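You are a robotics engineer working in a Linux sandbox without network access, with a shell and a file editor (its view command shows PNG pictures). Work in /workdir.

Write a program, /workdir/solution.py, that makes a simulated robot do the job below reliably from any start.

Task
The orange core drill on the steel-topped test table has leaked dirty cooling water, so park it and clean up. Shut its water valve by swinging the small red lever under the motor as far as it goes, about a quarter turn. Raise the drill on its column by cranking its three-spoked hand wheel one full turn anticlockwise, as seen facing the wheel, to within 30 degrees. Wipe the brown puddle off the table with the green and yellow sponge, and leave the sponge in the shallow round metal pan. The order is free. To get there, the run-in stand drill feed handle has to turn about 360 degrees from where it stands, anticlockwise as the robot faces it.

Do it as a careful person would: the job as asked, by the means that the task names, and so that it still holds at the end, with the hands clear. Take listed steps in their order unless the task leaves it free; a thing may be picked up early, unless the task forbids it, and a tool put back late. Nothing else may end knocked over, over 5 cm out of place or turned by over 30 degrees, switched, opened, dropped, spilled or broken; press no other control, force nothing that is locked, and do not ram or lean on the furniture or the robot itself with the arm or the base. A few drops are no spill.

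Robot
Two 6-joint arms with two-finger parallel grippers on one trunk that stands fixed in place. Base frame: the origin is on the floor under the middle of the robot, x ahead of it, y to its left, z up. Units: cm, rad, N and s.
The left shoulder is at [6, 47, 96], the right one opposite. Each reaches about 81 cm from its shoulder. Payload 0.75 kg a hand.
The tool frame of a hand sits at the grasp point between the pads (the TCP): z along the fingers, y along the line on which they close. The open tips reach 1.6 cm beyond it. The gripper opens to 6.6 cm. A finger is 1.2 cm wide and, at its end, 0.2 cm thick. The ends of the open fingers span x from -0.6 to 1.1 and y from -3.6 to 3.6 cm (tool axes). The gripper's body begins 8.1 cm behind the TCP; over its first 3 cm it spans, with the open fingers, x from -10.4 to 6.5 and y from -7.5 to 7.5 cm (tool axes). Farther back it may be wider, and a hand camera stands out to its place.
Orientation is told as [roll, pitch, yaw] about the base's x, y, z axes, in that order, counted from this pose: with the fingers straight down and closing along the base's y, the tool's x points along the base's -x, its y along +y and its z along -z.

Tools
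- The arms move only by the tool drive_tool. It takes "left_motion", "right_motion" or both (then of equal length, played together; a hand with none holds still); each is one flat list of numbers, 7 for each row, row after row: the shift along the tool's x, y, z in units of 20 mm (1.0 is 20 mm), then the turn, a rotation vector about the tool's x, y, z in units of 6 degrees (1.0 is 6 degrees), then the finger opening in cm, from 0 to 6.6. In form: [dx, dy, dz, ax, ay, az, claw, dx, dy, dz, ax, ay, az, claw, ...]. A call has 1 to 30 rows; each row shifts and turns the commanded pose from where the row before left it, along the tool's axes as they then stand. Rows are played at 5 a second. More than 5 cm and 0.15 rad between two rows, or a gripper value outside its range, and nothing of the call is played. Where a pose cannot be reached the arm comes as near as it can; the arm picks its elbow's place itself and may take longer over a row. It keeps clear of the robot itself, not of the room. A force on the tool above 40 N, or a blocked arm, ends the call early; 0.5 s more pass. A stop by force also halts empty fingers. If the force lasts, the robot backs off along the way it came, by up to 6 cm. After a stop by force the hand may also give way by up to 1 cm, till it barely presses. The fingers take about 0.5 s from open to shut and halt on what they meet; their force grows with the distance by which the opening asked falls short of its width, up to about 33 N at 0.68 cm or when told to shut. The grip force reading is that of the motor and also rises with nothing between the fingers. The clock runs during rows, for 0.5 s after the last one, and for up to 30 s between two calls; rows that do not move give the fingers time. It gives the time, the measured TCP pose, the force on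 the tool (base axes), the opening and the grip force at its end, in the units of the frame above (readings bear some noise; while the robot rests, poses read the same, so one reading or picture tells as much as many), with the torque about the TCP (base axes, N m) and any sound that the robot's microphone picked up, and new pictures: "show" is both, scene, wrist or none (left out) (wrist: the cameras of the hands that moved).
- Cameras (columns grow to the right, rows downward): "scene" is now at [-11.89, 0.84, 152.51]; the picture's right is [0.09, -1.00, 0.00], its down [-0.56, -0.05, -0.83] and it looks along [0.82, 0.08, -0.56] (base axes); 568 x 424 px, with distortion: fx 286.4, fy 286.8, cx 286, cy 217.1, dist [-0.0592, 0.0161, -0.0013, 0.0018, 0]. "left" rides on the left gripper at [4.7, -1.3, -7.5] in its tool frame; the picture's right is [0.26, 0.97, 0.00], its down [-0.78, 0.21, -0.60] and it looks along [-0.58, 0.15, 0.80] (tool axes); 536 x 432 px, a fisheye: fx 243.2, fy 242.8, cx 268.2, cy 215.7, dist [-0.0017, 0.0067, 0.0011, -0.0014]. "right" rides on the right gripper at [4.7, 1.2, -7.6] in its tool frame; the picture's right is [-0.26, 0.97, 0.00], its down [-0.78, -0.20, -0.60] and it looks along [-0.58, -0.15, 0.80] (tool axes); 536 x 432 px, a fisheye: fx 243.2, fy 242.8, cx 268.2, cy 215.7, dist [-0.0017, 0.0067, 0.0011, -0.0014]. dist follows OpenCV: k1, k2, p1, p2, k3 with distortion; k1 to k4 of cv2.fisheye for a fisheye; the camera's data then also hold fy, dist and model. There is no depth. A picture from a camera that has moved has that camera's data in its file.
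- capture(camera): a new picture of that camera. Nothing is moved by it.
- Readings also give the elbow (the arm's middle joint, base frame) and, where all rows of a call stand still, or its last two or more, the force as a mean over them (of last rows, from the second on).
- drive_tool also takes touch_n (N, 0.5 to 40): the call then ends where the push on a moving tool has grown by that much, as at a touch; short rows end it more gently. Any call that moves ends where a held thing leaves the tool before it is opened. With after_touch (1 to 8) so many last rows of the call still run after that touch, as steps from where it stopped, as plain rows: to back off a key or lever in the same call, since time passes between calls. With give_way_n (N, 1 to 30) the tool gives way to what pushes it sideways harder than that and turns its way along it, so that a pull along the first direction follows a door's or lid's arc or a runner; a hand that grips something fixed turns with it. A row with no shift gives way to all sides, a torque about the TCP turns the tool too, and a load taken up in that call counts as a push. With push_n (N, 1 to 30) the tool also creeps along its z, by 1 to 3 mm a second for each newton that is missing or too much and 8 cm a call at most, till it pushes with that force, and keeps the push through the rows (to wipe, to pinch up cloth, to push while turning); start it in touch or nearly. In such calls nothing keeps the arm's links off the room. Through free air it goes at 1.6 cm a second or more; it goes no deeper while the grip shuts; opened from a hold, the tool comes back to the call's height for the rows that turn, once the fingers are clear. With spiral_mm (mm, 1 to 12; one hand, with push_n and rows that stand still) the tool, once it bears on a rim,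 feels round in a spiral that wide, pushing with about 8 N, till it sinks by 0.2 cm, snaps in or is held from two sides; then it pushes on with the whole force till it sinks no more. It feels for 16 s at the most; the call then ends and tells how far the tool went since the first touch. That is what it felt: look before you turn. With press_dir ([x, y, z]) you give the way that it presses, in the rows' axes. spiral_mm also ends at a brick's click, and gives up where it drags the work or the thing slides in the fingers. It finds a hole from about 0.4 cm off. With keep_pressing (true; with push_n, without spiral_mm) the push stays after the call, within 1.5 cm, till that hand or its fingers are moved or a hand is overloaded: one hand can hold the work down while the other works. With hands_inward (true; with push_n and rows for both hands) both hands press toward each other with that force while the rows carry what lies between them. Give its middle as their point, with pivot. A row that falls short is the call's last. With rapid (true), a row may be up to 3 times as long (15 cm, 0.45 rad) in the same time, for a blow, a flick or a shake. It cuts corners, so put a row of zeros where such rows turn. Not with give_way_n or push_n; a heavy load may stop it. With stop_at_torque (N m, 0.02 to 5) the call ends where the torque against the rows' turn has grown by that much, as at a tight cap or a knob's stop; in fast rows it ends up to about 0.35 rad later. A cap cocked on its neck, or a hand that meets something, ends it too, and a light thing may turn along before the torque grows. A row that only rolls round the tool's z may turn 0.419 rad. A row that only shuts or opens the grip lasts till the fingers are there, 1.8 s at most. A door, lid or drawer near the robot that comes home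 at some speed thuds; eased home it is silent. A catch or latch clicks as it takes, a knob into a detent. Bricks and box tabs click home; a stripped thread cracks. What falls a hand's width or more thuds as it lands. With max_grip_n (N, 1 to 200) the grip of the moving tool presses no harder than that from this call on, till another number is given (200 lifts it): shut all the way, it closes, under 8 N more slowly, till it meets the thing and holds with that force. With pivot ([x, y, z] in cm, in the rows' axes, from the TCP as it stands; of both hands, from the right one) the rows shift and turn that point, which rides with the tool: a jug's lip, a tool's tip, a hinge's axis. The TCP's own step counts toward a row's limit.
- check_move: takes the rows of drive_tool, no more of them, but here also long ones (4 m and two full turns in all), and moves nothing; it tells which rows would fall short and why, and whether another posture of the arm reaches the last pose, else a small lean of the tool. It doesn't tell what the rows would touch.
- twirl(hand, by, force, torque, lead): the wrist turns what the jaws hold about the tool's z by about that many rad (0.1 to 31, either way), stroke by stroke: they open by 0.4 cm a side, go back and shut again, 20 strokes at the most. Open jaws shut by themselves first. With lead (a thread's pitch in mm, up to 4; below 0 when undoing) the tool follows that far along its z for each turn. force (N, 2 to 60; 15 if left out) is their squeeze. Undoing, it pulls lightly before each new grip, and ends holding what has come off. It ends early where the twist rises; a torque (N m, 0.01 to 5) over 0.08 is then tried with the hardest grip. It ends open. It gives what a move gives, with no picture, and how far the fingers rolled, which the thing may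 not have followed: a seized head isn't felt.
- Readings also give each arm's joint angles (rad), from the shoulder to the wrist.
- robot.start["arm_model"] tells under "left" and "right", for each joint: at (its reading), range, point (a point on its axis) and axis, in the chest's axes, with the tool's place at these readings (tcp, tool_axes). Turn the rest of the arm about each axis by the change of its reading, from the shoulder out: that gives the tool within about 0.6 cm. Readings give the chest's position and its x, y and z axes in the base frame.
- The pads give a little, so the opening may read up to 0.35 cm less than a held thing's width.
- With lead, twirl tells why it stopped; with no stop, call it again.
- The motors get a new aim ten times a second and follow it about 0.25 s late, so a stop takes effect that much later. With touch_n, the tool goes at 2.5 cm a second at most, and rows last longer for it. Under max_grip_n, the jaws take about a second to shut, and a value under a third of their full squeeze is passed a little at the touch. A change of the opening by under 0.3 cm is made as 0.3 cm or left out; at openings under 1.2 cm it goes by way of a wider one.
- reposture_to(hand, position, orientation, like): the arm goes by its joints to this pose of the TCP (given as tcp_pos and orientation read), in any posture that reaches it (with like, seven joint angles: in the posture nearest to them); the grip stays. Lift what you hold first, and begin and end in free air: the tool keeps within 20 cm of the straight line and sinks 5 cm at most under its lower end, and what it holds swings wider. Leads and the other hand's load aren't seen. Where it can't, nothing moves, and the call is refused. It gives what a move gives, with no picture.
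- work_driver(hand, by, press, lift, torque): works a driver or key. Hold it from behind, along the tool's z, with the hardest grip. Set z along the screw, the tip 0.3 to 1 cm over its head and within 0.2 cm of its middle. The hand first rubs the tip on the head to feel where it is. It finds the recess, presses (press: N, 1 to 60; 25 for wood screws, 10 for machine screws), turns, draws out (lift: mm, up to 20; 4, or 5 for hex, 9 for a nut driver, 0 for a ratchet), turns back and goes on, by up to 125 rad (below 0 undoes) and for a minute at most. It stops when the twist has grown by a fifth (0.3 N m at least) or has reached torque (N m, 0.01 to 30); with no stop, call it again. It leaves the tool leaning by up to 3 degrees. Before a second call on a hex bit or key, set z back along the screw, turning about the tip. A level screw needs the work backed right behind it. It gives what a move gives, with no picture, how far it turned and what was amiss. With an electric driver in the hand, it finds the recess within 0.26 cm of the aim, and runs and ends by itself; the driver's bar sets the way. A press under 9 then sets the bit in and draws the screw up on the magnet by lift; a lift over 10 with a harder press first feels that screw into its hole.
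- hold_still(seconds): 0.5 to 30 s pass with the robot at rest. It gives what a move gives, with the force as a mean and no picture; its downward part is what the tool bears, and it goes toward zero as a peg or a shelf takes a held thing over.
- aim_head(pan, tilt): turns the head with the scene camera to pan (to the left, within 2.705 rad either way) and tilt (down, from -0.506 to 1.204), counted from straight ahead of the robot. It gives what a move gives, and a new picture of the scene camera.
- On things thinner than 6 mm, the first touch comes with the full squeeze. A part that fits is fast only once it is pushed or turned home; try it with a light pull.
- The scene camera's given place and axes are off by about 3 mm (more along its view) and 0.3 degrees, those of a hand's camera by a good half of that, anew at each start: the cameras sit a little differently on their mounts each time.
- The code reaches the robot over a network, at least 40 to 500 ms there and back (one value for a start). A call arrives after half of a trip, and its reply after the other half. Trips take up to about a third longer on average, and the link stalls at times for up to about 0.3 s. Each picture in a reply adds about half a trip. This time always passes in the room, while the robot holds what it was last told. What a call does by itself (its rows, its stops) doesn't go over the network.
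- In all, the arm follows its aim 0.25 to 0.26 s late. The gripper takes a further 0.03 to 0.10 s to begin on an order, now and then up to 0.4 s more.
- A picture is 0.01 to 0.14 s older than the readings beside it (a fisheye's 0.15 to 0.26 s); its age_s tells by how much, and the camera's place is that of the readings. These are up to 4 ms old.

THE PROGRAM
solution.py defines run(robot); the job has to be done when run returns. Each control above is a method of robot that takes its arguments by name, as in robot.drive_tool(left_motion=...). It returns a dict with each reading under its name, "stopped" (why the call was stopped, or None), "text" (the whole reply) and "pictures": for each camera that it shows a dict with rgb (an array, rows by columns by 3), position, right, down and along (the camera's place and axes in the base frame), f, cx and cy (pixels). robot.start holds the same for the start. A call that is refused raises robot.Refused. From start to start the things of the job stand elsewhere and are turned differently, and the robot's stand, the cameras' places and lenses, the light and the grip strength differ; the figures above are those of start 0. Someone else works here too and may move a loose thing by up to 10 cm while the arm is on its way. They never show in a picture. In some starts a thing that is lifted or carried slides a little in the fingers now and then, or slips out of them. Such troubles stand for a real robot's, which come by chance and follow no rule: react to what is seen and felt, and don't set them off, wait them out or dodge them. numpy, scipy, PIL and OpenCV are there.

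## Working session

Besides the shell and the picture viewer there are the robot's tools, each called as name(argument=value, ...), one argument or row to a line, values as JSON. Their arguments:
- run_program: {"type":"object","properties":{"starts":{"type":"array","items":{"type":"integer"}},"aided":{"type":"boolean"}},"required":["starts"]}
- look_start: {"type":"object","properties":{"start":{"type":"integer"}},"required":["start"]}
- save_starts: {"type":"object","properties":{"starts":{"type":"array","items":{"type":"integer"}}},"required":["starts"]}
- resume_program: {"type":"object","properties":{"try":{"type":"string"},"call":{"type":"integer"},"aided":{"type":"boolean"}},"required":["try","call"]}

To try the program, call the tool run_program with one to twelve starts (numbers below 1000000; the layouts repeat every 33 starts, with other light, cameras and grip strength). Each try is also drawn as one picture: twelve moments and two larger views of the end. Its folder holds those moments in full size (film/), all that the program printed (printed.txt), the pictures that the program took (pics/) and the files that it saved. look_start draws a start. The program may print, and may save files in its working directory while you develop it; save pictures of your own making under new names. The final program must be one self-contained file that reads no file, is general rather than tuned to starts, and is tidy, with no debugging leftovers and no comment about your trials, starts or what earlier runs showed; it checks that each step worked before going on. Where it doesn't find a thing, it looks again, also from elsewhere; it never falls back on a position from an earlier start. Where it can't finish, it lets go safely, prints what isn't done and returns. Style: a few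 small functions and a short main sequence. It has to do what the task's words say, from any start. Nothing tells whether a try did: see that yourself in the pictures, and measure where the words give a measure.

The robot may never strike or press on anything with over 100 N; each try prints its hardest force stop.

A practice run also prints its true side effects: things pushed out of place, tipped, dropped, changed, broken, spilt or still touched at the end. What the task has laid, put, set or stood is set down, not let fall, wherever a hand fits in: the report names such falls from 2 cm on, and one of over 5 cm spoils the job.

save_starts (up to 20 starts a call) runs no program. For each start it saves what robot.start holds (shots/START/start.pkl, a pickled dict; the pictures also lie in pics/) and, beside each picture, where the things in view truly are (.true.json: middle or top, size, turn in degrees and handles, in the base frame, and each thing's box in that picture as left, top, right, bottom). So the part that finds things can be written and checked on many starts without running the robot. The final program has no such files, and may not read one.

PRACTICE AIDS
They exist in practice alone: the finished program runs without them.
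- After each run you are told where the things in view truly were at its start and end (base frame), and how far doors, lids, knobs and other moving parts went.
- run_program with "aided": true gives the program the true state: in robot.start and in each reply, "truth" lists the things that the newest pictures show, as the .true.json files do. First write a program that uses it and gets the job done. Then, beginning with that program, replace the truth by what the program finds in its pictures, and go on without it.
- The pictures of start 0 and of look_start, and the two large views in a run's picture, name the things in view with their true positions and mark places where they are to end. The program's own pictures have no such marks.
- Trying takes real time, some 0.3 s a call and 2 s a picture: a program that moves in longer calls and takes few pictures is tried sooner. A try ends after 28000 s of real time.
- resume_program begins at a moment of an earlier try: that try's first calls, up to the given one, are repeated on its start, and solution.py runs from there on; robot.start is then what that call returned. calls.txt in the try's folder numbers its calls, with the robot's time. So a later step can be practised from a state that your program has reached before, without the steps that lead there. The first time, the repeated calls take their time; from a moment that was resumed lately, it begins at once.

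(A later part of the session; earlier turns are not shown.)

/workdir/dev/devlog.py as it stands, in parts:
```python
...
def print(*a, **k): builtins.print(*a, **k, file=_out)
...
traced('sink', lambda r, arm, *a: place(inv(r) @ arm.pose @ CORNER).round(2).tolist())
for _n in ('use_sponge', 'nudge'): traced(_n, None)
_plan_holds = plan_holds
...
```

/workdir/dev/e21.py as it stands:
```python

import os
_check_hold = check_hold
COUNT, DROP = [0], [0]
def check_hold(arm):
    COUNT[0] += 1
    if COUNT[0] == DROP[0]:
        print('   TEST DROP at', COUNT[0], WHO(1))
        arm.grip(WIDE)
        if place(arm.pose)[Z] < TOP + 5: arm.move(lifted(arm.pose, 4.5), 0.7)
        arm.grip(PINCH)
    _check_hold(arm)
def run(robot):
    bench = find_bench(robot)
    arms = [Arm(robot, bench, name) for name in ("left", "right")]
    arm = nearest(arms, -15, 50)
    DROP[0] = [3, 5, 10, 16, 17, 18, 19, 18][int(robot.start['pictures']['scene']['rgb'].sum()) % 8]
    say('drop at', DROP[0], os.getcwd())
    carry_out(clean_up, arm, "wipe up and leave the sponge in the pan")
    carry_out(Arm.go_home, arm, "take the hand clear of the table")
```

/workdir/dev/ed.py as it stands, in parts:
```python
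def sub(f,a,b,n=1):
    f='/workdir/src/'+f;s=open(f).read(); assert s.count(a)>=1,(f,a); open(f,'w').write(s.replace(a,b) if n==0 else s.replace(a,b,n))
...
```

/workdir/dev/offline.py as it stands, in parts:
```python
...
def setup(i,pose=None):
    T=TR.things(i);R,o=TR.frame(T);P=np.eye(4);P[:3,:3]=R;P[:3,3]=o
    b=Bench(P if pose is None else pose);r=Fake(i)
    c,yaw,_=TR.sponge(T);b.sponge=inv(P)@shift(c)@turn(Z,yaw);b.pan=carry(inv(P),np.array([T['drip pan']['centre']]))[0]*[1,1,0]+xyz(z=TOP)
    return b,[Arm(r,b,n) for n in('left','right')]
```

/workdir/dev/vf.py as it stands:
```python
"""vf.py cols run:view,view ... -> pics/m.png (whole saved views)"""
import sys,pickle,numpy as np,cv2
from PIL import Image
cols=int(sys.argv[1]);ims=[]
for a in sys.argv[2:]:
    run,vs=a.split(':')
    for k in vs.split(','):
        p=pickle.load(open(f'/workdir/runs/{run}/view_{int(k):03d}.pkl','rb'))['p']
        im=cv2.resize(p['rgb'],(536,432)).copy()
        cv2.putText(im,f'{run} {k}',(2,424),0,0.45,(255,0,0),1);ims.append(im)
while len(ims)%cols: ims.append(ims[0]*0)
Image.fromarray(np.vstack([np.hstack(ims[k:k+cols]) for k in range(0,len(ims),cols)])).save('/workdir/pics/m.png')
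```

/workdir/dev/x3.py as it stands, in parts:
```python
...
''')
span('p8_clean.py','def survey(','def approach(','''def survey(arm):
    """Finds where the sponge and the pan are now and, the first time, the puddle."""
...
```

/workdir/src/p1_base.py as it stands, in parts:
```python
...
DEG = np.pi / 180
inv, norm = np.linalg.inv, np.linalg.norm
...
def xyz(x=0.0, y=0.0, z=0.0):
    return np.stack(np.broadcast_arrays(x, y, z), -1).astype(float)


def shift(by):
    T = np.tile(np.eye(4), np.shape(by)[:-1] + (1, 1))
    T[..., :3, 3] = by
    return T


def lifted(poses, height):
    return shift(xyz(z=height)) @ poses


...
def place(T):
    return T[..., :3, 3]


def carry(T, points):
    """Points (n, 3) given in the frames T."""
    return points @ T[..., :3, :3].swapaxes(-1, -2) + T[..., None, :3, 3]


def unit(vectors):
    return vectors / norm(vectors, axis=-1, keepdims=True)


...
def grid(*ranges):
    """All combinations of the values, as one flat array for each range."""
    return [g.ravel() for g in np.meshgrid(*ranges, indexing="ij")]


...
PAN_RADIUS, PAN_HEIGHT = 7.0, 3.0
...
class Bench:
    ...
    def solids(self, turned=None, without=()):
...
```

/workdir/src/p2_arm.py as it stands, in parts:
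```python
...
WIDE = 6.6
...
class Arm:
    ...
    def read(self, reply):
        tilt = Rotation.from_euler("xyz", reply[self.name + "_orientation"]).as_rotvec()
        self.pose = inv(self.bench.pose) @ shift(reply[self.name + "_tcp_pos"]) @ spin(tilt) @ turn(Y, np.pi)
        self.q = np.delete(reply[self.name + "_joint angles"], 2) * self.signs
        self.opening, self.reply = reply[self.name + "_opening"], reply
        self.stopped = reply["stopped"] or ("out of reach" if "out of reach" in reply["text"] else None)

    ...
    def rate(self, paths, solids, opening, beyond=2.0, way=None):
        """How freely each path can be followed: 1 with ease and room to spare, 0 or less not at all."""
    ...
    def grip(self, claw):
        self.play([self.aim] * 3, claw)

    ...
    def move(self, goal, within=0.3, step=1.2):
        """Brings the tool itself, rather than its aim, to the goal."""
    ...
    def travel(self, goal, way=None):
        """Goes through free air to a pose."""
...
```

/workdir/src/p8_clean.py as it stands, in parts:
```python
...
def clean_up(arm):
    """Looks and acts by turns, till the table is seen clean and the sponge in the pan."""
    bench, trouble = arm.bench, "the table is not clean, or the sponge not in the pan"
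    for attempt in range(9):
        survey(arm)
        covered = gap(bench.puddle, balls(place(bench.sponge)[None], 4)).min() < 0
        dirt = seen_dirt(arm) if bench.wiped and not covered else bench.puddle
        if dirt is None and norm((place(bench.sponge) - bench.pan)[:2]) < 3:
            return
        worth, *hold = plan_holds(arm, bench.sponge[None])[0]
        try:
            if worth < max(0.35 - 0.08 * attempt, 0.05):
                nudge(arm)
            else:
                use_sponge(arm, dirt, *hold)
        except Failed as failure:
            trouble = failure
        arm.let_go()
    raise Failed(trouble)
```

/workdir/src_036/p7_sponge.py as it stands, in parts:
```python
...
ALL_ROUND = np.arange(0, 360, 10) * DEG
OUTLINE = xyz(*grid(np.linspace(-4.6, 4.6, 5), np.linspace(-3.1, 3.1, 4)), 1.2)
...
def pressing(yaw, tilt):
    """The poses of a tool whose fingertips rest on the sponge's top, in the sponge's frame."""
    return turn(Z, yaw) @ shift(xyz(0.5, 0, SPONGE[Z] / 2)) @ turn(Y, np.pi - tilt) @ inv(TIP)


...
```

run_program(
  starts=[0,1,3,7,10,12,13,14],
  aided=true,
)

```text
start 0: the program ran to its end; ended at 138 s after 99 calls; force stops 0; side effects: none; picture: runs/038_start0/film.png
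truly, at the start (base frame, cm): run-in stand drill water valve middle [73.3, -32.5, 92.1], turned to 80.0 degrees (shut 0.0, open 80.0); run-in stand drill feed handle middle [66.2, -24.2, 108.5], turned to 0.1 degrees (shut 0.0, open 360.0); sponge middle [65.9, 25.9, 73.6]; drip pan middle [51.5, 28.0, 73.5], turned -90.0 degrees
truly, at the end (base frame, cm): run-in stand drill water valve middle [73.3, -32.5, 92.1], turned to 80.0 degrees (shut 0.0, open 80.0); run-in stand drill feed handle middle [66.2, -24.2, 108.5], turned to 0.1 degrees (shut 0.0, open 360.0); sponge middle [51.3, 28.6, 73.9]; drip pan middle [51.3, 28.3, 73.5], turned -89.0 degrees
truly, parts that move: run-in stand drill water valve turns from 0 (shut) to 80 (open) degrees: 80 at the start, 80 to 80 on the way, 80 at the end; run-in stand drill feed handle turns from 0 (shut) to 360 (open) degrees: 0.1 at the start, 0.1 to 0.1 on the way, 0.1 at the end; run-in stand power switch turns from 0 (shut) to 90 (open) degrees: 0 at the start, 0 to 0 on the way, 0 at the end; run-in stand volts dial turns from 0 (shut) to 180 (open) degrees: 0 at the start, 0 to 0 on the way, 0 at the end; run-in stand drill carriage lock turns from 0 (shut) to 180 (open) degrees: 0 at the start, 0 to 0 on the way, 0 at the end
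drop at 17 /workdir/runs/038_start0

start 1: the program ran to its end; ended at 148 s after 105 calls; force stops 0; side effects: none; picture: runs/038_start1/film.png
truly, at the start (base frame, cm): run-in stand drill water valve middle [73.3, -32.5, 92.1], turned to 80.0 degrees (shut 0.0, open 80.0); run-in stand drill feed handle middle [66.2, -24.2, 108.5], turned to 0.1 degrees (shut 0.0, open 360.0); sponge middle [66.6, 28.3, 73.6]; drip pan middle [51.5, 28.0, 73.5], turned -90.0 degrees
truly, at the end (base frame, cm): run-in stand drill water valve middle [73.3, -32.5, 92.1], turned to 80.0 degrees (shut 0.0, open 80.0); run-in stand drill feed handle middle [66.2, -24.2, 108.5], turned to 0.1 degrees (shut 0.0, open 360.0); sponge middle [52.1, 27.8, 73.9]; drip pan middle [51.3, 28.3, 73.5], turned -90.0 degrees
truly, parts that move: run-in stand drill water valve turns from 0 (shut) to 80 (open) degrees: 80 at the start, 80 to 80 on the way, 80 at the end; run-in stand drill feed handle turns from 0 (shut) to 360 (open) degrees: 0.1 at the start, 0.1 to 0.1 on the way, 0.1 at the end; run-in stand power switch turns from 0 (shut) to 90 (open) degrees: 0 at the start, 0 to 0 on the way, 0 at the end; run-in stand volts dial turns from 0 (shut) to 180 (open) degrees: 0 at the start, 0 to 0 on the way, 0 at the end; run-in stand drill carriage lock turns from 0 (shut) to 180 (open) degrees: 0 at the start, 0 to 0 on the way, 0 at the end
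drop at 10 /workdir/runs/038_start1

start 3: the program ran to its end; ended at 136 s after 99 calls; force stops 1, the hardest at 40 N; side effects: none; picture: runs/038_start3/film.png
truly, at the start (base frame, cm): run-in stand drill water valve middle [73.3, -32.5, 92.1], turned to 80.0 degrees (shut 0.0, open 80.0); run-in stand drill feed handle middle [66.2, -24.2, 108.5], turned to 0.1 degrees (shut 0.0, open 360.0); sponge middle [67.8, 31.3, 73.6]; drip pan middle [51.5, 28.0, 73.5], turned -90.0 degrees
truly, at the end (base frame, cm): run-in stand drill water valve middle [73.3, -32.5, 92.1], turned to 80.0 degrees (shut 0.0, open 80.0); run-in stand drill feed handle middle [66.2, -24.2, 108.5], turned to 0.1 degrees (shut 0.0, open 360.0); sponge middle [52.2, 27.7, 73.9]; drip pan middle [51.8, 28.0, 73.5], turned -89.0 degrees
truly, parts that move: run-in stand drill water valve turns from 0 (shut) to 80 (open) degrees: 80 at the start, 80 to 80 on the way, 80 at the end; run-in stand drill feed handle turns from 0 (shut) to 360 (open) degrees: 0.1 at the start, 0.1 to 0.1 on the way, 0.1 at the end; run-in stand power switch turns from 0 (shut) to 90 (open) degrees: 0 at the start, 0 to 0 on the way, 0 at the end; run-in stand volts dial turns from 0 (shut) to 180 (open) degrees: 0 at the start, 0 to 0 on the way, 0 at the end; run-in stand drill carriage lock turns from 0 (shut) to 180 (open) degrees: 0 at the start, 0 to 0 on the way, 0 at the end
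drop at 3 /workdir/runs/038_start3

start 7: the program ran to its end; ended at 241 s after 207 calls; force stops 0; side effects: none; picture: runs/038_start7/film.png
truly, at the start (base frame, cm): run-in stand drill water valve middle [73.3, -32.5, 92.1], turned to 80.0 degrees (shut 0.0, open 80.0); run-in stand drill feed handle middle [66.2, -24.2, 108.5], turned to 0.1 degrees (shut 0.0, open 360.0); sponge middle [69.7, 30.9, 73.6]; drip pan middle [55.3, 28.3, 73.5], turned 90.0 degrees
truly, at the end (base frame, cm): run-in stand drill water valve middle [73.3, -32.5, 92.1], turned to 80.0 degrees (shut 0.0, open 80.0); run-in stand drill feed handle middle [66.2, -24.2, 108.5], turned to 0.1 degrees (shut 0.0, open 360.0); sponge middle [56.3, 19.0, 75.6]; drip pan middle [55.3, 28.3, 73.5], turned 90.0 degrees
truly, parts that move: run-in stand drill water valve turns from 0 (shut) to 80 (open) degrees: 80 at the start, 80 to 80 on the way, 80 at the end; run-in stand drill feed handle turns from 0 (shut) to 360 (open) degrees: 0.1 at the start, 0.1 to 0.1 on the way, 0.1 at the end; run-in stand power switch turns from 0 (shut) to 90 (open) degrees: 0 at the start, 0 to 0 on the way, 0 at the end; run-in stand volts dial turns from 0 (shut) to 180 (open) degrees: 0 at the start, 0 to 0 on the way, 0 at the end; run-in stand drill carriage lock turns from 0 (shut) to 180 (open) degrees: 0 at the start, 0 to 0 on the way, 0 at the end
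drop at 17 /workdir/runs/038_start7

start 10: the program ran to its end; ended at 112 s after 91 calls; force stops 0; side effects: none; picture: runs/038_start10/film.png
truly, at the start (base frame, cm): run-in stand drill water valve middle [73.3, -37.5, 92.1], turned to 80.0 degrees (shut 0.0, open 80.0); run-in stand drill feed handle middle [66.2, -29.2, 108.5], turned to 0.1 degrees (shut 0.0, open 360.0); sponge middle [66.4, 26.2, 73.6]; drip pan middle [51.8, 26.7, 73.5], turned -92.0 degrees
truly, at the end (base frame, cm): run-in stand drill water valve middle [73.3, -37.5, 92.1], turned to 80.0 degrees (shut 0.0, open 80.0); run-in stand drill feed handle middle [66.2, -29.2, 108.5], turned to 0.1 degrees (shut 0.0, open 360.0); sponge middle [50.9, 26.6, 73.9]; drip pan middle [51.6, 26.7, 73.5], turned -91.0 degrees
truly, parts that move: run-in stand drill water valve turns from 0 (shut) to 80 (open) degrees: 80 at the start, 80 to 80 on the way, 80 at the end; run-in stand drill feed handle turns from 0 (shut) to 360 (open) degrees: 0.1 at the start, 0.1 to 0.1 on the way, 0.1 at the end; run-in stand power switch turns from 0 (shut) to 90 (open) degrees: 0 at the start, 0 to 0 on the way, 0 at the end; run-in stand volts dial turns from 0 (shut) to 180 (open) degrees: 0 at the start, 0 to 0 on the way, 0 at the end; run-in stand drill carriage lock turns from 0 (shut) to 180 (open) degrees: 0 at the start, 0 to 0 on the way, 0 at the end
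drop at 3 /workdir/runs/038_start10

start 12: the program ran to its end; ended at 215 s after 199 calls; force stops 0; side effects: none; picture: runs/038_start12/film.png
truly, at the start (base frame, cm): run-in stand drill water valve middle [68.3, -32.5, 92.1], turned to 80.0 degrees (shut 0.0, open 80.0); run-in stand drill feed handle middle [61.2, -24.2, 108.5], turned to 0.1 degrees (shut 0.0, open 360.0); sponge middle [61.5, 28.3, 73.6]; drip pan middle [46.5, 28.0, 73.5], turned -90.0 degrees; run-in stand drill carriage middle [70.0, -31.3, 110.5], slid to -0.0 (shut 0.0, open 26.0)
truly, at the end (base frame, cm): run-in stand drill water valve middle [68.3, -32.5, 92.1], turned to 80.0 degrees (shut 0.0, open 80.0); run-in stand drill feed handle middle [61.2, -24.2, 108.5], turned to 0.1 degrees (shut 0.0, open 360.0); sponge middle [49.3, 18.4, 75.4]; drip pan middle [46.5, 28.0, 73.5], turned -90.0 degrees; run-in stand drill carriage middle [70.0, -31.3, 110.5], slid to -0.0 (shut 0.0, open 26.0)
truly, parts that move: run-in stand drill water valve turns from 0 (shut) to 80 (open) degrees: 80 at the start, 80 to 80 on the way, 80 at the end; run-in stand drill feed handle turns from 0 (shut) to 360 (open) degrees: 0.1 at the start, 0.1 to 0.1 on the way, 0.1 at the end; run-in stand drill carriage slides from 0 (shut) to 260 (open) mm: -0 at the start, -0 to -0 on the way, -0 at the end; run-in stand power switch turns from 0 (shut) to 90 (open) degrees: 0 at the start, 0 to 0 on the way, 0 at the end; run-in stand volts dial turns from 0 (shut) to 180 (open) degrees: 0 at the start, 0 to 0 on the way, 0 at the end; run-in stand drill carriage lock turns from 0 (shut) to 180 (open) degrees: 0 at the start, 0 to 0 on the way, 0 at the end
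drop at 17 /workdir/runs/038_start12

start 13: the program ran to its end; ended at 129 s after 107 calls; force stops 0; side effects: none; picture: runs/038_start13/film.png
truly, at the start (base frame, cm): run-in stand drill water valve middle [68.3, -32.5, 92.1], turned to 80.0 degrees (shut 0.0, open 80.0); run-in stand drill feed handle middle [61.2, -24.2, 108.5], turned to 0.1 degrees (shut 0.0, open 360.0); sponge middle [61.6, 28.7, 73.6]; drip pan middle [46.5, 28.0, 73.5], turned -90.0 degrees; run-in stand drill carriage middle [70.0, -31.3, 110.5], slid to -0.0 (shut 0.0, open 26.0)
truly, at the end (base frame, cm): run-in stand drill water valve middle [68.3, -32.5, 92.1], turned to 80.0 degrees (shut 0.0, open 80.0); run-in stand drill feed handle middle [61.2, -24.2, 108.5], turned to 0.1 degrees (shut 0.0, open 360.0); sponge middle [46.9, 29.0, 73.9]; drip pan middle [46.7, 28.6, 73.5], turned -90.0 degrees; run-in stand drill carriage middle [70.0, -31.3, 110.5], slid to -0.0 (shut 0.0, open 26.0)
truly, parts that move: run-in stand drill water valve turns from 0 (shut) to 80 (open) degrees: 80 at the start, 80 to 80 on the way, 80 at the end; run-in stand drill feed handle turns from 0 (shut) to 360 (open) degrees: 0.1 at the start, 0.1 to 0.1 on the way, 0.1 at the end; run-in stand drill carriage slides from 0 (shut) to 260 (open) mm: -0 at the start, -0 to -0 on the way, -0 at the end; run-in stand power switch turns from 0 (shut) to 90 (open) degrees: 0 at the start, 0 to 0 on the way, 0 at the end; run-in stand volts dial turns from 0 (shut) to 180 (open) degrees: 0 at the start, 0 to 0 on the way, 0 at the end; run-in stand drill carriage lock turns from 0 (shut) to 180 (open) degrees: 0 at the start, 0 to 0 on the way, 0 at the end
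drop at 5 /workdir/runs/038_start13

start 14: the program ran to its end; ended at 106 s after 64 calls; force stops 0; side effects: sponge was dropped, not set down; picture: runs/038_start14/film.png
truly, at the start (base frame, cm): run-in stand drill water valve middle [73.3, -32.5, 92.1], turned to 80.0 degrees (shut 0.0, open 80.0); run-in stand drill feed handle middle [66.2, -24.2, 108.5], turned to 0.1 degrees (shut 0.0, open 360.0); sponge middle [68.0, 30.3, 73.6]; drip pan middle [51.5, 28.0, 73.5], turned -90.0 degrees
truly, at the end (base frame, cm): run-in stand drill water valve middle [73.3, -32.5, 92.1], turned to 80.0 degrees (shut 0.0, open 80.0); run-in stand drill feed handle middle [66.2, -24.2, 108.5], turned to 0.1 degrees (shut 0.0, open 360.0); sponge middle [51.9, 28.8, 73.9]; drip pan middle [51.5, 28.0, 73.5], turned -90.0 degrees
truly, parts that move: run-in stand drill water valve turns from 0 (shut) to 80 (open) degrees: 80 at the start, 80 to 80 on the way, 80 at the end; run-in stand drill feed handle turns from 0 (shut) to 360 (open) degrees: 0.1 at the start, 0.1 to 0.1 on the way, 0.1 at the end; run-in stand power switch turns from 0 (shut) to 90 (open) degrees: 0 at the start, 0 to 0 on the way, 0 at the end; run-in stand volts dial turns from 0 (shut) to 180 (open) degrees: 0 at the start, 0 to 0 on the way, 0 at the end; run-in stand drill carriage lock turns from 0 (shut) to 180 (open) degrees: 0 at the start, 0 to 0 on the way, 0 at the end
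drop at 19 /workdir/runs/038_start14
```

```bash
cd /workdir; for s in 7 12; do cat runs/038_start$s/printed.txt; sed -n '/TEST DROP/,$p' runs/038_start$s/log.txt | grep -E "view|>|FAILED|Trying|NOT" | cut -c1-130 | head -48; done
```

```text
drop at 17 /workdir/runs/038_start7
   FAILED use_sponge the sponge is not held
      view 9 scene scene_view<lookouts<survey<clean_up<carry_out sp [-18.6  43.5  75.6] -55
   > seen_sponge [-16.7  43.5  73.6] -75
   > seen_pan [-18.9  52.9  72. ]
   > hold 0.51 end 0 tilt 25
      view 10 left hand_view<approach<take<use_sponge<clean_up sp [-18.6  43.5  75.6] -55
   > seen_sponge None
   FAILED use_sponge the sponge is no longer where it was
      view 11 scene scene_view<lookouts<survey<clean_up<carry_out sp [-18.6  43.5  75.6] -55
   > seen_sponge [-16.8  43.5  73.6] -75
   > seen_pan [-18.9  52.9  72. ]
   > hold 0.51 end 0 tilt 25
      view 12 left hand_view<approach<take<use_sponge<clean_up sp [-18.6  43.5  75.6] -55
   > seen_sponge None
   FAILED use_sponge the sponge is no longer where it was
      view 13 scene scene_view<lookouts<survey<clean_up<carry_out sp [-18.6  43.5  75.6] -55
   > seen_sponge [-16.8  43.5  73.6] -75
   > seen_pan [-18.9  52.9  72. ]
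   > hold 0.51 end 0 tilt 25
      view 14 left hand_view<approach<take<use_sponge<clean_up sp [-18.6  43.5  75.6] -55
   > seen_sponge None
   FAILED use_sponge the sponge is no longer where it was
      view 15 scene scene_view<lookouts<survey<clean_up<carry_out sp [-18.6  43.5  75.6] -55
   > seen_sponge [-16.8  43.5  73.6] -75
   > seen_pan [-18.9  52.9  72. ]
   > hold 0.50 end 0 tilt 25
      view 16 left hand_view<approach<take<use_sponge<clean_up sp [-18.6  43.5  75.6] -55
   > seen_sponge None
   FAILED use_sponge the sponge is no longer where it was
      view 17 scene scene_view<lookouts<survey<clean_up<carry_out sp [-18.6  43.5  75.6] -55
   > seen_sponge [-16.7  43.6  73.6] -74
   > seen_pan [-18.9  52.9  72. ]
   > hold 0.50 end 0 tilt 25
      view 18 left hand_view<approach<take<use_sponge<clean_up sp [-18.6  43.5  75.6] -55
   > seen_sponge None
   FAILED use_sponge the sponge is no longer where it was
      view 19 scene scene_view<lookouts<survey<clean_up<carry_out sp [-18.6  43.5  75.6] -55
   > seen_sponge [-16.7  43.5  73.6] -74
   > seen_pan [-18.9  52.9  72. ]
   > hold 0.50 end 0 tilt 25
      view 20 left hand_view<approach<take<use_sponge<clean_up sp [-18.6  43.5  75.6] -55
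   > seen_sponge None
   FAILED use_sponge the sponge is no longer where it was
      view 21 scene scene_view<lookouts<survey<clean_up<carry_out sp [-18.6  43.5  75.6] -55
   > seen_sponge [-16.7  43.5  73.6] -75
   > seen_pan [-18.9  52.9  72. ]
   > hold 0.51 end 0 tilt 25
      view 22 left hand_view<approach<take<use_sponge<clean_up sp [-18.6  43.5  75.6] -55
drop at 17 /workdir/runs/038_start12
   FAILED use_sponge the sponge is not held
      view 9 scene scene_view<lookouts<survey<clean_up<carry_out sp [-20.9  41.8  75.4] -47
   > seen_sponge [-19.1  42.7  73.6] -60
   > seen_pan [-22.8  52.6  72. ]
   > hold 0.84 end 0 tilt 15
      view 10 left hand_view<approach<take<use_sponge<clean_up sp [-20.9  41.8  75.4] -47
   > seen_sponge None
   FAILED use_sponge the sponge is no longer where it was
      view 11 scene scene_view<lookouts<survey<clean_up<carry_out sp [-20.9  41.8  75.4] -47
   > seen_sponge [-19.1  42.7  73.6] -56
   > seen_pan [-22.8  52.6  72. ]
   > hold 0.78 end 0 tilt 15
      view 12 left hand_view<approach<take<use_sponge<clean_up sp [-20.9  41.8  75.4] -47
   > seen_sponge None
   FAILED use_sponge the sponge is no longer where it was
      view 13 scene scene_view<lookouts<survey<clean_up<carry_out sp [-20.9  41.8  75.4] -47
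   > seen_sponge [-19.1  42.7  73.6] -56
   > seen_pan [-22.8  52.6  72. ]
   > hold 0.77 end 0 tilt 15
      view 14 left hand_view<approach<take<use_sponge<clean_up sp [-20.9  41.8  75.4] -47
   > seen_sponge None
   FAILED use_sponge the sponge is no longer where it was
      view 15 scene scene_view<lookouts<survey<clean_up<carry_out sp [-20.9  41.8  75.4] -47
   > seen_sponge [-19.1  42.7  73.6] -58
   > seen_pan [-22.8  52.6  72. ]
   > hold 0.79 end 0 tilt 15
      view 16 left hand_view<approach<take<use_sponge<clean_up sp [-20.9  41.8  75.4] -47
   > seen_sponge None
   FAILED use_sponge the sponge is no longer where it was
      view 17 scene scene_view<lookouts<survey<clean_up<carry_out sp [-20.9  41.8  75.4] -47
   > seen_sponge [-19.1  42.7  73.6] -58
   > seen_pan [-22.8  52.6  72. ]
   > hold 0.80 end 0 tilt 15
      view 18 left hand_view<approach<take<use_sponge<clean_up sp [-20.9  41.8  75.4] -47
   > seen_sponge None
   FAILED use_sponge the sponge is no longer where it was
      view 19 scene scene_view<lookouts<survey<clean_up<carry_out sp [-20.9  41.8  75.4] -47
   > seen_sponge [-19.1  42.7  73.6] -60
   > seen_pan [-22.8  52.6  72. ]
   > hold 0.84 end 0 tilt 15
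      view 20 left hand_view<approach<take<use_sponge<clean_up sp [-20.9  41.8  75.4] -47
   > seen_sponge None
   FAILED use_sponge the sponge is no longer where it was
      view 21 scene scene_view<lookouts<survey<clean_up<carry_out sp [-20.9  41.8  75.4] -47
   > seen_sponge [-19.1  42.7  73.6] -60
   > seen_pan [-22.8  52.6  72. ]
   > hold 0.83 end 0 tilt 15
      view 22 left hand_view<approach<take<use_sponge<clean_up sp [-20.9  41.8  75.4] -47
```

```bash
cd /workdir; python3 dev/vf.py 3 038_start7:9,10 038_start0:10 038_start12:9,10 038_start0:11;  sed -n '/TEST DROP/,$p' runs/038_start0/log.txt | grep -E "view|>|FAILED|Trying|NOT" | cut -c1-130 | head -14; cat runs/038_start14/printed.txt; tail -3 runs/038_start7/log.txt | cut -c1-150
```

```text
   FAILED use_sponge the sponge is not held
      view 8 scene scene_view<lookouts<survey<clean_up<carry_out sp [-19.5  41.9  74.8] 12
   > seen_sponge [-18.2  42.4  73.6] 10
   > seen_pan [-22.8  52.6  72. ]
   > hold 0.33 end 180 tilt 20
      view 9 left hand_view<approach<take<use_sponge<clean_up sp [-19.5  41.9  74.8] 12
   > seen_sponge [-18.1  41.9  72.6] 11
   > fit_sponge [-1.6  0.3  2.4] [27.8  1.2 -0.3]
      view 10 left hand_view<sink<take<use_sponge sp [-19.5  41.9  74.8] 12
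   > fit_sponge [-0.   0.  -0.1] [ 1.8 -0.1  0.5]
   > sink [-2.19, -0.27, 3.23]
      view 11 left hand_view<sink<take<use_sponge sp [-19.5  41.9  74.8] 12
   > fit_sponge [0. 0. 0.] [ 0.2 -0.1  0.1]
   > sink [-1.55, 0.14, 3.02]
drop at 19 /workdir/runs/038_start14
238.5 l travel<go_home<car n1 [-22.5  55.8  94.3] lag [-0.1  0.1  2. ] F [17 -4 -2] op 6.6 [-12  24  81 -18  71  48] sp [-18.6  43.5  75.6] -55 
239.8 l travel<go_home<car n1 [-31.2  64.4 106.5] lag [-0.5  0.2  1.2] F [15 -2  4] op 6.6 [-6  3 86 -9 89 24] sp [-18.6  43.5  75.6] -55 
240.9 l travel<go_home<car n1 [-44.2  71.4 115.2] lag [-0.6  0.1  0.5] F [10 -1  6] op 6.6 [  0 -18  91   0 109   1] sp [-18.6  43.5  75.6] -55 
```

View /workdir/pics/m.png

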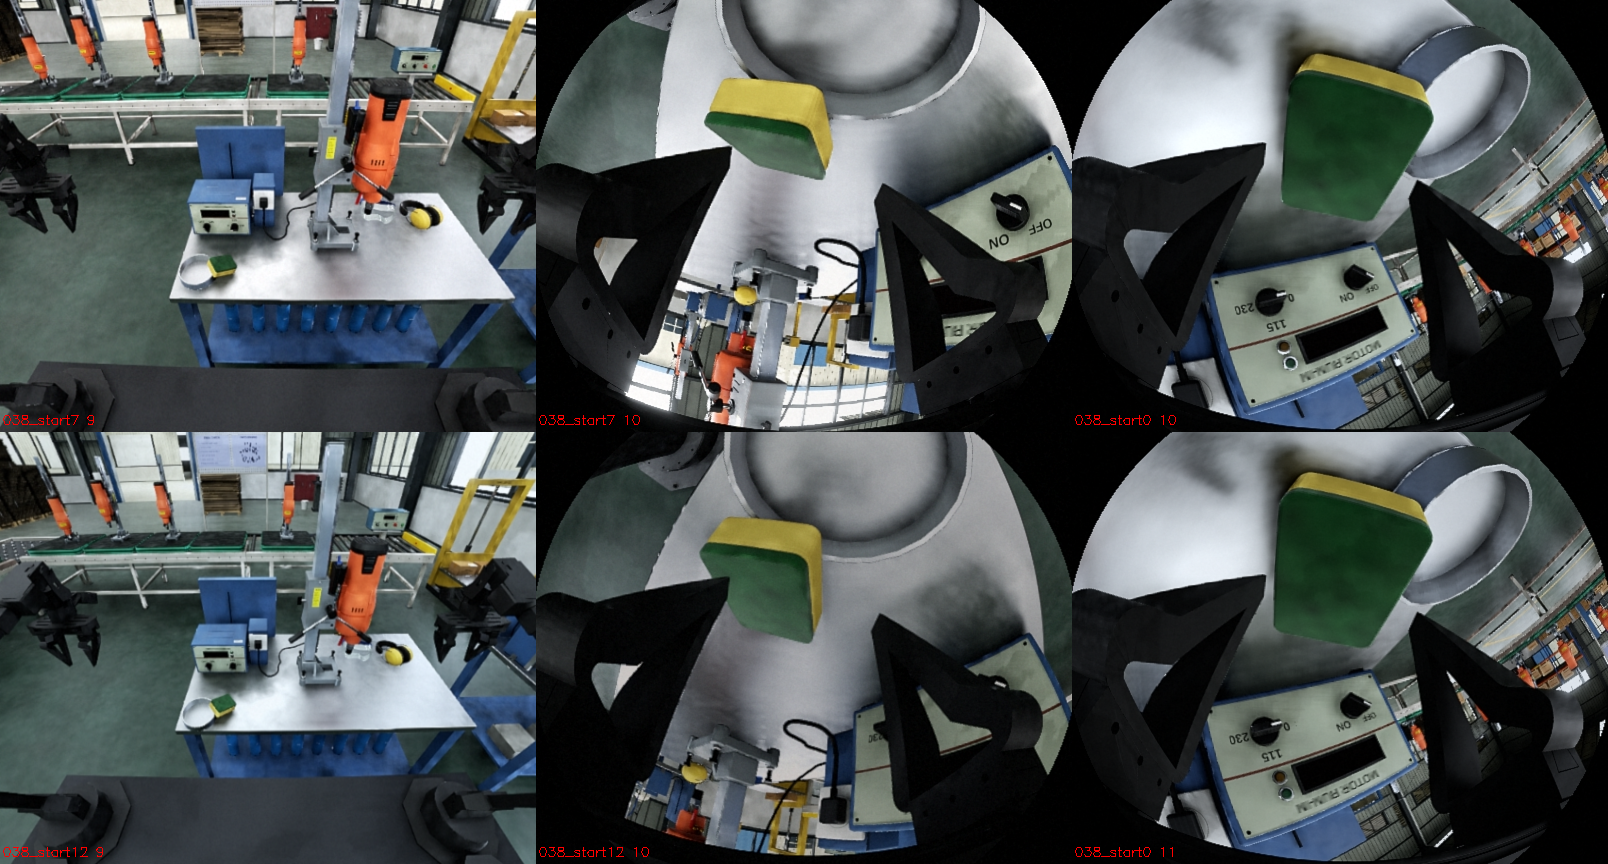

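```bash
cd /workdir; python3 - <<'E'
import sys; sys.path.insert(0,'dev')
from ed import *
sub('p8_clean.py','''def check_hold(arm):''','''def astride(bench):
    """Whether the sponge lies across the pan's rim."""
    reach = norm((carry(bench.sponge, OUTLINE) - bench.pan)[:, :2], axis=1)
    return reach.min() < PAN_RADIUS - 0.3 and reach.max() > PAN_RADIUS + 1.5


def rake(arm):
    """Pushes the sponge off the pan's rim, to the side where most of it lies."""
    bench = arm.bench
    out = (place(bench.sponge) - bench.pan) * xyz(1, 1)
    radii = [1, 1, 6, 11] if norm(out) > PAN_RADIUS else [13, 13, 9, 5]
    line = shift(bench.pan + np.outer(radii, unit(out)) + xyz(z=[8, 2.6, 2.6, 2.6]))
    paths = line @ pressing(*grid(ALL_ROUND, [0, 15 * DEG, 30 * DEG]))[:, None]
    path = paths[arm.rate(paths, bench.solids(without=["sponge"]), WIDE, beyond=-2).argmax()]
    arm.travel(path[0])
    arm.grip(1.5)
    for pose in [*path, lifted(path[-1], 5)]:
        arm.move(pose, 0.6)


def check_hold(arm):''')
sub('p8_clean.py','''            if worth < max(''','''            if attempt % 2 and astride(bench):
                rake(arm)
            elif worth < max(''')
E
sed -i 's/\[3, 5, 10, 16, 17, 18, 19, 18\]\[.*$/17 if int(os.getcwd().split("start")[-1]) in (7, 12, 1, 3) else 18/' dev/e21.py; sed -i "s/for _n in ('use_sponge', 'nudge'): traced(_n, None)/for _n in ('use_sponge', 'nudge', 'rake'): traced(_n, None)\ntraced('astride', lambda r, *a: r)/" dev/devlog.py; python3 dev/mk.py e21.py
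cat > dev/t56.py <<'E'
exec(open('/workdir/dev/offline.py').read())
r=[]
for i in range(33):
    b,arms=setup(i); r.append(norm((carry(b.sponge, OUTLINE) - b.pan)[:, :2], axis=1).min())
print(np.sort(r))
E
python3 dev/t56.py
```

```text
[ 8.7  9.2  9.2  9.3  9.6  9.7  9.8  9.8  9.9 10.3 10.4 10.7 10.7 10.9 11.1 11.4 11.5 11.5 11.6 11.6 11.7 11.8 11.9 12.4 12.5 12.7 12.8 13.2 13.3 14.6 15.  15.2 16.7]
```

run_program(
  starts=[7,12,1,3,13,14,10,0],
  aided=true,
)

```text
start 7: the program ran to its end; ended at 258 s after 211 calls; force stops 0; side effects: none; picture: runs/039_start7/film.png
truly, at the start (base frame, cm): run-in stand drill water valve middle [73.3, -32.5, 92.1], turned to 80.0 degrees (shut 0.0, open 80.0); run-in stand drill feed handle middle [66.2, -24.2, 108.5], turned to 0.1 degrees (shut 0.0, open 360.0); sponge middle [69.7, 30.9, 73.6]; drip pan middle [55.3, 28.3, 73.5], turned 90.0 degrees
truly, at the end (base frame, cm): run-in stand drill water valve middle [73.3, -32.5, 92.1], turned to 80.0 degrees (shut 0.0, open 80.0); run-in stand drill feed handle middle [66.2, -24.2, 108.5], turned to 0.1 degrees (shut 0.0, open 360.0); sponge middle [56.8, 16.1, 74.8]; drip pan middle [55.3, 28.3, 73.5], turned 90.0 degrees
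truly, parts that move: run-in stand drill water valve turns from 0 (shut) to 80 (open) degrees: 80 at the start, 80 to 80 on the way, 80 at the end; run-in stand drill feed handle turns from 0 (shut) to 360 (open) degrees: 0.1 at the start, 0.1 to 0.1 on the way, 0.1 at the end; run-in stand power switch turns from 0 (shut) to 90 (open) degrees: 0 at the start, 0 to 0 on the way, -0 at the end; run-in stand volts dial turns from 0 (shut) to 180 (open) degrees: 0 at the start, 0 to 0 on the way, 0 at the end; run-in stand drill carriage lock turns from 0 (shut) to 180 (open) degrees: 0 at the start, 0 to 0 on the way, 0 at the end
drop at 17 /workdir/runs/039_start7

start 12: the program ran to its end; ended at 177 s after 145 calls; force stops 0; side effects: none; picture: runs/039_start12/film.png
truly, at the start (base frame, cm): run-in stand drill water valve middle [68.3, -32.5, 92.1], turned to 80.0 degrees (shut 0.0, open 80.0); run-in stand drill feed handle middle [61.2, -24.2, 108.5], turned to 0.1 degrees (shut 0.0, open 360.0); sponge middle [61.5, 28.3, 73.6]; drip pan middle [46.5, 28.0, 73.5], turned -90.0 degrees; run-in stand drill carriage middle [70.0, -31.3, 110.5], slid to -0.0 (shut 0.0, open 26.0)
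truly, at the end (base frame, cm): run-in stand drill water valve middle [68.3, -32.5, 92.1], turned to 80.0 degrees (shut 0.0, open 80.0); run-in stand drill feed handle middle [61.2, -24.2, 108.5], turned to 0.1 degrees (shut 0.0, open 360.0); sponge middle [45.2, 28.5, 73.9]; drip pan middle [45.9, 28.2, 73.5], turned -89.0 degrees; run-in stand drill carriage middle [70.0, -31.3, 110.5], slid to -0.0 (shut 0.0, open 26.0)
truly, parts that move: run-in stand drill water valve turns from 0 (shut) to 80 (open) degrees: 80 at the start, 80 to 80 on the way, 80 at the end; run-in stand drill feed handle turns from 0 (shut) to 360 (open) degrees: 0.1 at the start, 0.1 to 0.1 on the way, 0.1 at the end; run-in stand drill carriage slides from 0 (shut) to 260 (open) mm: -0 at the start, -0 to -0 on the way, -0 at the end; run-in stand power switch turns from 0 (shut) to 90 (open) degrees: 0 at the start, 0 to 0 on the way, 0 at the end; run-in stand volts dial turns from 0 (shut) to 180 (open) degrees: 0 at the start, 0 to 0 on the way, 0 at the end; run-in stand drill carriage lock turns from 0 (shut) to 180 (open) degrees: 0 at the start, 0 to 0 on the way, 0 at the end
drop at 17 /workdir/runs/039_start12

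start 1: the program ran to its end; ended at 186 s after 136 calls; force stops 0; side effects: none; picture: runs/039_start1/film.png
truly, at the start (base frame, cm): run-in stand drill water valve middle [73.3, -32.5, 92.1], turned to 80.0 degrees (shut 0.0, open 80.0); run-in stand drill feed handle middle [66.2, -24.2, 108.5], turned to 0.1 degrees (shut 0.0, open 360.0); sponge middle [66.6, 28.3, 73.6]; drip pan middle [51.5, 28.0, 73.5], turned -90.0 degrees
truly, at the end (base frame, cm): run-in stand drill water valve middle [73.3, -32.5, 92.1], turned to 80.0 degrees (shut 0.0, open 80.0); run-in stand drill feed handle middle [66.2, -24.2, 108.5], turned to 0.1 degrees (shut 0.0, open 360.0); sponge middle [51.8, 27.3, 73.9]; drip pan middle [51.7, 27.7, 73.5], turned -89.0 degrees
truly, parts that move: run-in stand drill water valve turns from 0 (shut) to 80 (open) degrees: 80 at the start, 80 to 80 on the way, 80 at the end; run-in stand drill feed handle turns from 0 (shut) to 360 (open) degrees: 0.1 at the start, 0.1 to 0.1 on the way, 0.1 at the end; run-in stand power switch turns from 0 (shut) to 90 (open) degrees: 0 at the start, 0 to 0 on the way, 0 at the end; run-in stand volts dial turns from 0 (shut) to 180 (open) degrees: 0 at the start, 0 to 0 on the way, 0 at the end; run-in stand drill carriage lock turns from 0 (shut) to 180 (open) degrees: 0 at the start, 0 to 0 on the way, 0 at the end
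drop at 17 /workdir/runs/039_start1

start 3: the program ran to its end; ended at 192 s after 136 calls; force stops 1, the hardest at 40 N; side effects: none; picture: runs/039_start3/film.png
truly, at the start (base frame, cm): run-in stand drill water valve middle [73.3, -32.5, 92.1], turned to 80.0 degrees (shut 0.0, open 80.0); run-in stand drill feed handle middle [66.2, -24.2, 108.5], turned to 0.1 degrees (shut 0.0, open 360.0); sponge middle [67.8, 31.3, 73.6]; drip pan middle [51.5, 28.0, 73.5], turned -90.0 degrees
truly, at the end (base frame, cm): run-in stand drill water valve middle [73.3, -32.5, 92.1], turned to 80.0 degrees (shut 0.0, open 80.0); run-in stand drill feed handle middle [66.2, -24.2, 108.5], turned to 0.1 degrees (shut 0.0, open 360.0); sponge middle [52.0, 28.5, 73.9]; drip pan middle [51.5, 28.3, 73.5], turned -89.0 degrees
truly, parts that move: run-in stand drill water valve turns from 0 (shut) to 80 (open) degrees: 80 at the start, 80 to 80 on the way, 80 at the end; run-in stand drill feed handle turns from 0 (shut) to 360 (open) degrees: 0.1 at the start, 0.1 to 0.1 on the way, 0.1 at the end; run-in stand power switch turns from 0 (shut) to 90 (open) degrees: 0 at the start, 0 to 0 on the way, 0 at the end; run-in stand volts dial turns from 0 (shut) to 180 (open) degrees: 0 at the start, 0 to 0 on the way, 0 at the end; run-in stand drill carriage lock turns from 0 (shut) to 180 (open) degrees: 0 at the start, 0 to 0 on the way, 0 at the end
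drop at 17 /workdir/runs/039_start3

start 13: the program ran to its end; ended at 105 s after 81 calls; force stops 0; side effects: none; picture: runs/039_start13/film.png
truly, at the start (base frame, cm): run-in stand drill water valve middle [68.3, -32.5, 92.1], turned to 80.0 degrees (shut 0.0, open 80.0); run-in stand drill feed handle middle [61.2, -24.2, 108.5], turned to 0.1 degrees (shut 0.0, open 360.0); sponge middle [61.6, 28.7, 73.6]; drip pan middle [46.5, 28.0, 73.5], turned -90.0 degrees; run-in stand drill carriage middle [70.0, -31.3, 110.5], slid to -0.0 (shut 0.0, open 26.0)
truly, at the end (base frame, cm): run-in stand drill water valve middle [68.3, -32.5, 92.1], turned to 80.0 degrees (shut 0.0, open 80.0); run-in stand drill feed handle middle [61.2, -24.2, 108.5], turned to 0.1 degrees (shut 0.0, open 360.0); sponge middle [47.7, 25.2, 75.5]; drip pan middle [46.5, 28.0, 73.5], turned -90.0 degrees; run-in stand drill carriage middle [70.0, -31.3, 110.5], slid to -0.0 (shut 0.0, open 26.0)
truly, parts that move: run-in stand drill water valve turns from 0 (shut) to 80 (open) degrees: 80 at the start, 80 to 80 on the way, 80 at the end; run-in stand drill feed handle turns from 0 (shut) to 360 (open) degrees: 0.1 at the start, 0.1 to 0.1 on the way, 0.1 at the end; run-in stand drill carriage slides from 0 (shut) to 260 (open) mm: -0 at the start, -0 to -0 on the way, -0 at the end; run-in stand power switch turns from 0 (shut) to 90 (open) degrees: 0 at the start, 0 to 0 on the way, 0 at the end; run-in stand volts dial turns from 0 (shut) to 180 (open) degrees: 0 at the start, 0 to 0 on the way, 0 at the end; run-in stand drill carriage lock turns from 0 (shut) to 180 (open) degrees: 0 at the start, 0 to 0 on the way, 0 at the end
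drop at 18 /workdir/runs/039_start13

start 14: the program ran to its end; ended at 134 s after 85 calls; force stops 0; side effects: none; picture: runs/039_start14/film.png
truly, at the start (base frame, cm): run-in stand drill water valve middle [73.3, -32.5, 92.1], turned to 80.0 degrees (shut 0.0, open 80.0); run-in stand drill feed handle middle [66.2, -24.2, 108.5], turned to 0.1 degrees (shut 0.0, open 360.0); sponge middle [68.0, 30.3, 73.6]; drip pan middle [51.5, 28.0, 73.5], turned -90.0 degrees
truly, at the end (base frame, cm): run-in stand drill water valve middle [73.3, -32.5, 92.1], turned to 80.0 degrees (shut 0.0, open 80.0); run-in stand drill feed handle middle [66.2, -24.2, 108.5], turned to 0.1 degrees (shut 0.0, open 360.0); sponge middle [51.5, 26.9, 73.9]; drip pan middle [51.5, 28.0, 73.5], turned -90.0 degrees
truly, parts that move: run-in stand drill water valve turns from 0 (shut) to 80 (open) degrees: 80 at the start, 80 to 80 on the way, 80 at the end; run-in stand drill feed handle turns from 0 (shut) to 360 (open) degrees: 0.1 at the start, 0.1 to 0.1 on the way, 0.1 at the end; run-in stand power switch turns from 0 (shut) to 90 (open) degrees: 0 at the start, 0 to 0 on the way, 0 at the end; run-in stand volts dial turns from 0 (shut) to 180 (open) degrees: 0 at the start, 0 to 0 on the way, 0 at the end; run-in stand drill carriage lock turns from 0 (shut) to 180 (open) degrees: 0 at the start, 0 to 0 on the way, 0 at the end
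drop at 18 /workdir/runs/039_start14

start 10: the program ran to its end; ended at 59 s after 48 calls; force stops 0; side effects: none; picture: runs/039_start10/film.png
truly, at the start (base frame, cm): run-in stand drill water valve middle [73.3, -37.5, 92.1], turned to 80.0 degrees (shut 0.0, open 80.0); run-in stand drill feed handle middle [66.2, -29.2, 108.5], turned to 0.1 degrees (shut 0.0, open 360.0); sponge middle [66.4, 26.2, 73.6]; drip pan middle [51.8, 26.7, 73.5], turned -92.0 degrees
truly, at the end (base frame, cm): run-in stand drill water valve middle [73.3, -37.5, 92.1], turned to 80.0 degrees (shut 0.0, open 80.0); run-in stand drill feed handle middle [66.2, -29.2, 108.5], turned to 0.1 degrees (shut 0.0, open 360.0); sponge middle [53.5, 24.8, 75.5]; drip pan middle [51.8, 26.7, 73.5], turned -92.0 degrees
truly, parts that move: run-in stand drill water valve turns from 0 (shut) to 80 (open) degrees: 80 at the start, 80 to 80 on the way, 80 at the end; run-in stand drill feed handle turns from 0 (shut) to 360 (open) degrees: 0.1 at the start, 0.1 to 0.1 on the way, 0.1 at the end; run-in stand power switch turns from 0 (shut) to 90 (open) degrees: 0 at the start, 0 to 0 on the way, 0 at the end; run-in stand volts dial turns from 0 (shut) to 180 (open) degrees: 0 at the start, 0 to 0 on the way, 0 at the end; run-in stand drill carriage lock turns from 0 (shut) to 180 (open) degrees: 0 at the start, 0 to 0 on the way, 0 at the end
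drop at 18 /workdir/runs/039_start10

start 0: the program ran to its end; ended at 69 s after 56 calls; force stops 0; side effects: sponge tipped; picture: runs/039_start0/film.png
truly, at the start (base frame, cm): run-in stand drill water valve middle [73.3, -32.5, 92.1], turned to 80.0 degrees (shut 0.0, open 80.0); run-in stand drill feed handle middle [66.2, -24.2, 108.5], turned to 0.1 degrees (shut 0.0, open 360.0); sponge middle [65.9, 25.9, 73.6]; drip pan middle [51.5, 28.0, 73.5], turned -90.0 degrees
truly, at the end (base frame, cm): run-in stand drill water valve middle [73.3, -32.5, 92.1], turned to 80.0 degrees (shut 0.0, open 80.0); run-in stand drill feed handle middle [66.2, -24.2, 108.5], turned to 0.1 degrees (shut 0.0, open 360.0); sponge middle [52.8, 25.7, 75.6]; drip pan middle [51.5, 28.0, 73.5], turned -90.0 degrees
truly, parts that move: run-in stand drill water valve turns from 0 (shut) to 80 (open) degrees: 80 at the start, 80 to 80 on the way, 80 at the end; run-in stand drill feed handle turns from 0 (shut) to 360 (open) degrees: 0.1 at the start, 0.1 to 0.1 on the way, 0.1 at the end; run-in stand power switch turns from 0 (shut) to 90 (open) degrees: 0 at the start, 0 to 0 on the way, 0 at the end; run-in stand volts dial turns from 0 (shut) to 180 (open) degrees: 0 at the start, 0 to 0 on the way, 0 at the end; run-in stand drill carriage lock turns from 0 (shut) to 180 (open) degrees: 0 at the start, 0 to 0 on the way, 0 at the end
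drop at 18 /workdir/runs/039_start0
```

```bash
cd /workdir; for s in 7 13 10 0; do echo "== $s"; sed -n '/TEST DROP/,$p' runs/039_start$s/log.txt | grep -E "view|>|FAILED|Trying|NOT|rake" | sed -E 's/scene_view<|hand_view<|<clean_up.*out|<clean_up//g; s/lag.*op [0-9.]+ \[[^]]*\]//' | cut -c1-110 | head -$([ $s = 7 ] && echo 42 || echo 24); done; for s in 12 1 3 14; do grep -cE "rake" runs/039_start$s/log.txt; done
```

```text
== 7
   FAILED use_sponge the sponge is not held
      view 9 scene lookouts<survey sp [-18.2  43.3  75.5] -51
   > seen_sponge [-16.3  43.3  73.6] -63
   > seen_pan [-18.9  52.9  72. ]
   > hold 0.49 end 0 tilt 20
      view 10 left approach<take<use_sponge sp [-18.2  43.3  75.5] -51
   > seen_sponge None
   FAILED use_sponge the sponge is no longer where it was
      view 11 scene lookouts<survey sp [-18.2  43.3  75.5] -51
   > seen_sponge [-16.4  43.3  73.6] -63
   > seen_pan [-18.9  52.9  72. ]
   > hold 0.48 end 0 tilt 20
   > astride True
 98.0 l travel<rake<clean_ n1 [-32.2  64.8 106.3]  sp [-18.2  43.3  75.5] -51 
 99.2 l travel<rake<clean_ n1 [-23.6  57.4  95.5]  sp [-18.2  43.3  75.5] -51 
100.5 l travel<rake<clean_ n1 [-18.9  52.3  82.7]  sp [-18.2  43.3  75.5] -51 
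102.2 l grip<rake n3 [-18.9  52.1  82.6]  sp [-18.2  43.3  75.5] -51 
103.8 l move<rake          n5 [-18.9  52.   77.8]  sp [-18.2  43.3  75.5] -51 
105.4 l move<rake          n5 [-17.4  47.2  77.6]  sp [-18.2  42.6  75.3] -50 
107.0 l move<rake          n5 [-16.4  42.3  77.8]  sp [-18.5  40.   74.2] -49 
108.8 l move<rake          n6 [-16.2  42.2  81.6]  sp [-18.1  40.6  74.8] -45 
109.7 l move<rake          n1 [-16.2  42.3  83. ]  sp [-18.1  40.6  74.8] -46 
      view 12 scene lookouts<survey sp [-18.1  40.6  74.8] -46
   > seen_sponge [-17.   40.5  73.6] -53
   > seen_pan [-18.9  53.2  72. ]
   > hold 0.61 end 0 tilt 30
      view 13 left approach<take<use_sponge sp [-18.1  40.6  74.8] -46
   > seen_sponge None
   FAILED use_sponge the sponge is no longer where it was
      view 14 scene lookouts<survey sp [-18.1  40.6  74.8] -46
   > seen_sponge [-17.   40.5  73.6] -54
   > seen_pan [-18.9  53.2  72. ]
   > hold 0.63 end 0 tilt 30
   > astride False
      view 15 left approach<take<use_sponge sp [-18.1  40.6  74.8] -46
   > seen_sponge None
   FAILED use_sponge the sponge is no longer where it was
      view 16 scene lookouts<survey sp [-18.1  40.6  74.8] -46
   > seen_sponge [-17.   40.5  73.6] -53
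   > seen_pan [-18.9  53.2  72. ]
   > hold 0.61 end 0 tilt 30
      view 17 left approach<take<use_sponge sp [-18.1  40.6  74.8] -46
== 13
   FAILED use_sponge the sponge is not held
      view 15 scene lookouts<survey sp [-22.5  49.2  75.5] -59
   > seen_sponge [-20.7  50.6  73.6] -45
   > seen_pan [-22.8  52.6  72. ]
      view 16 scene seen_dirt sp [-22.5  49.2  75.5] -59
   > seen_dirt None
== 10
   FAILED use_sponge the sponge is not held
      view 9 scene lookouts<survey sp [-21.3  53.8  75.5] 30
   > seen_sponge [-20.2  55.3  73.6] 29
   > seen_pan [-22.5  56.2  72. ]
      view 10 scene seen_dirt sp [-21.3  53.8  75.5] 30
   > seen_dirt None
== 0
   FAILED use_sponge the sponge is not held
      view 8 scene lookouts<survey sp [-22.2  49.3  75.6] 26
   > seen_sponge None
   > seen_pan [-22.8  52.6  72. ]
      view 9 left lookouts<survey sp [-22.2  49.3  75.6] 26
   > seen_sponge None
      view 10 scene lookouts<survey sp [-22.2  49.3  75.6] 26
   > seen_sponge None
      view 11 left lookouts<survey sp [-22.2  49.3  75.6] 26
   > seen_sponge [-21.6  50.3  73.6] 25
      view 12 scene seen_dirt sp [-22.2  49.3  75.6] 26
   > seen_dirt None
8
9
8
11
```

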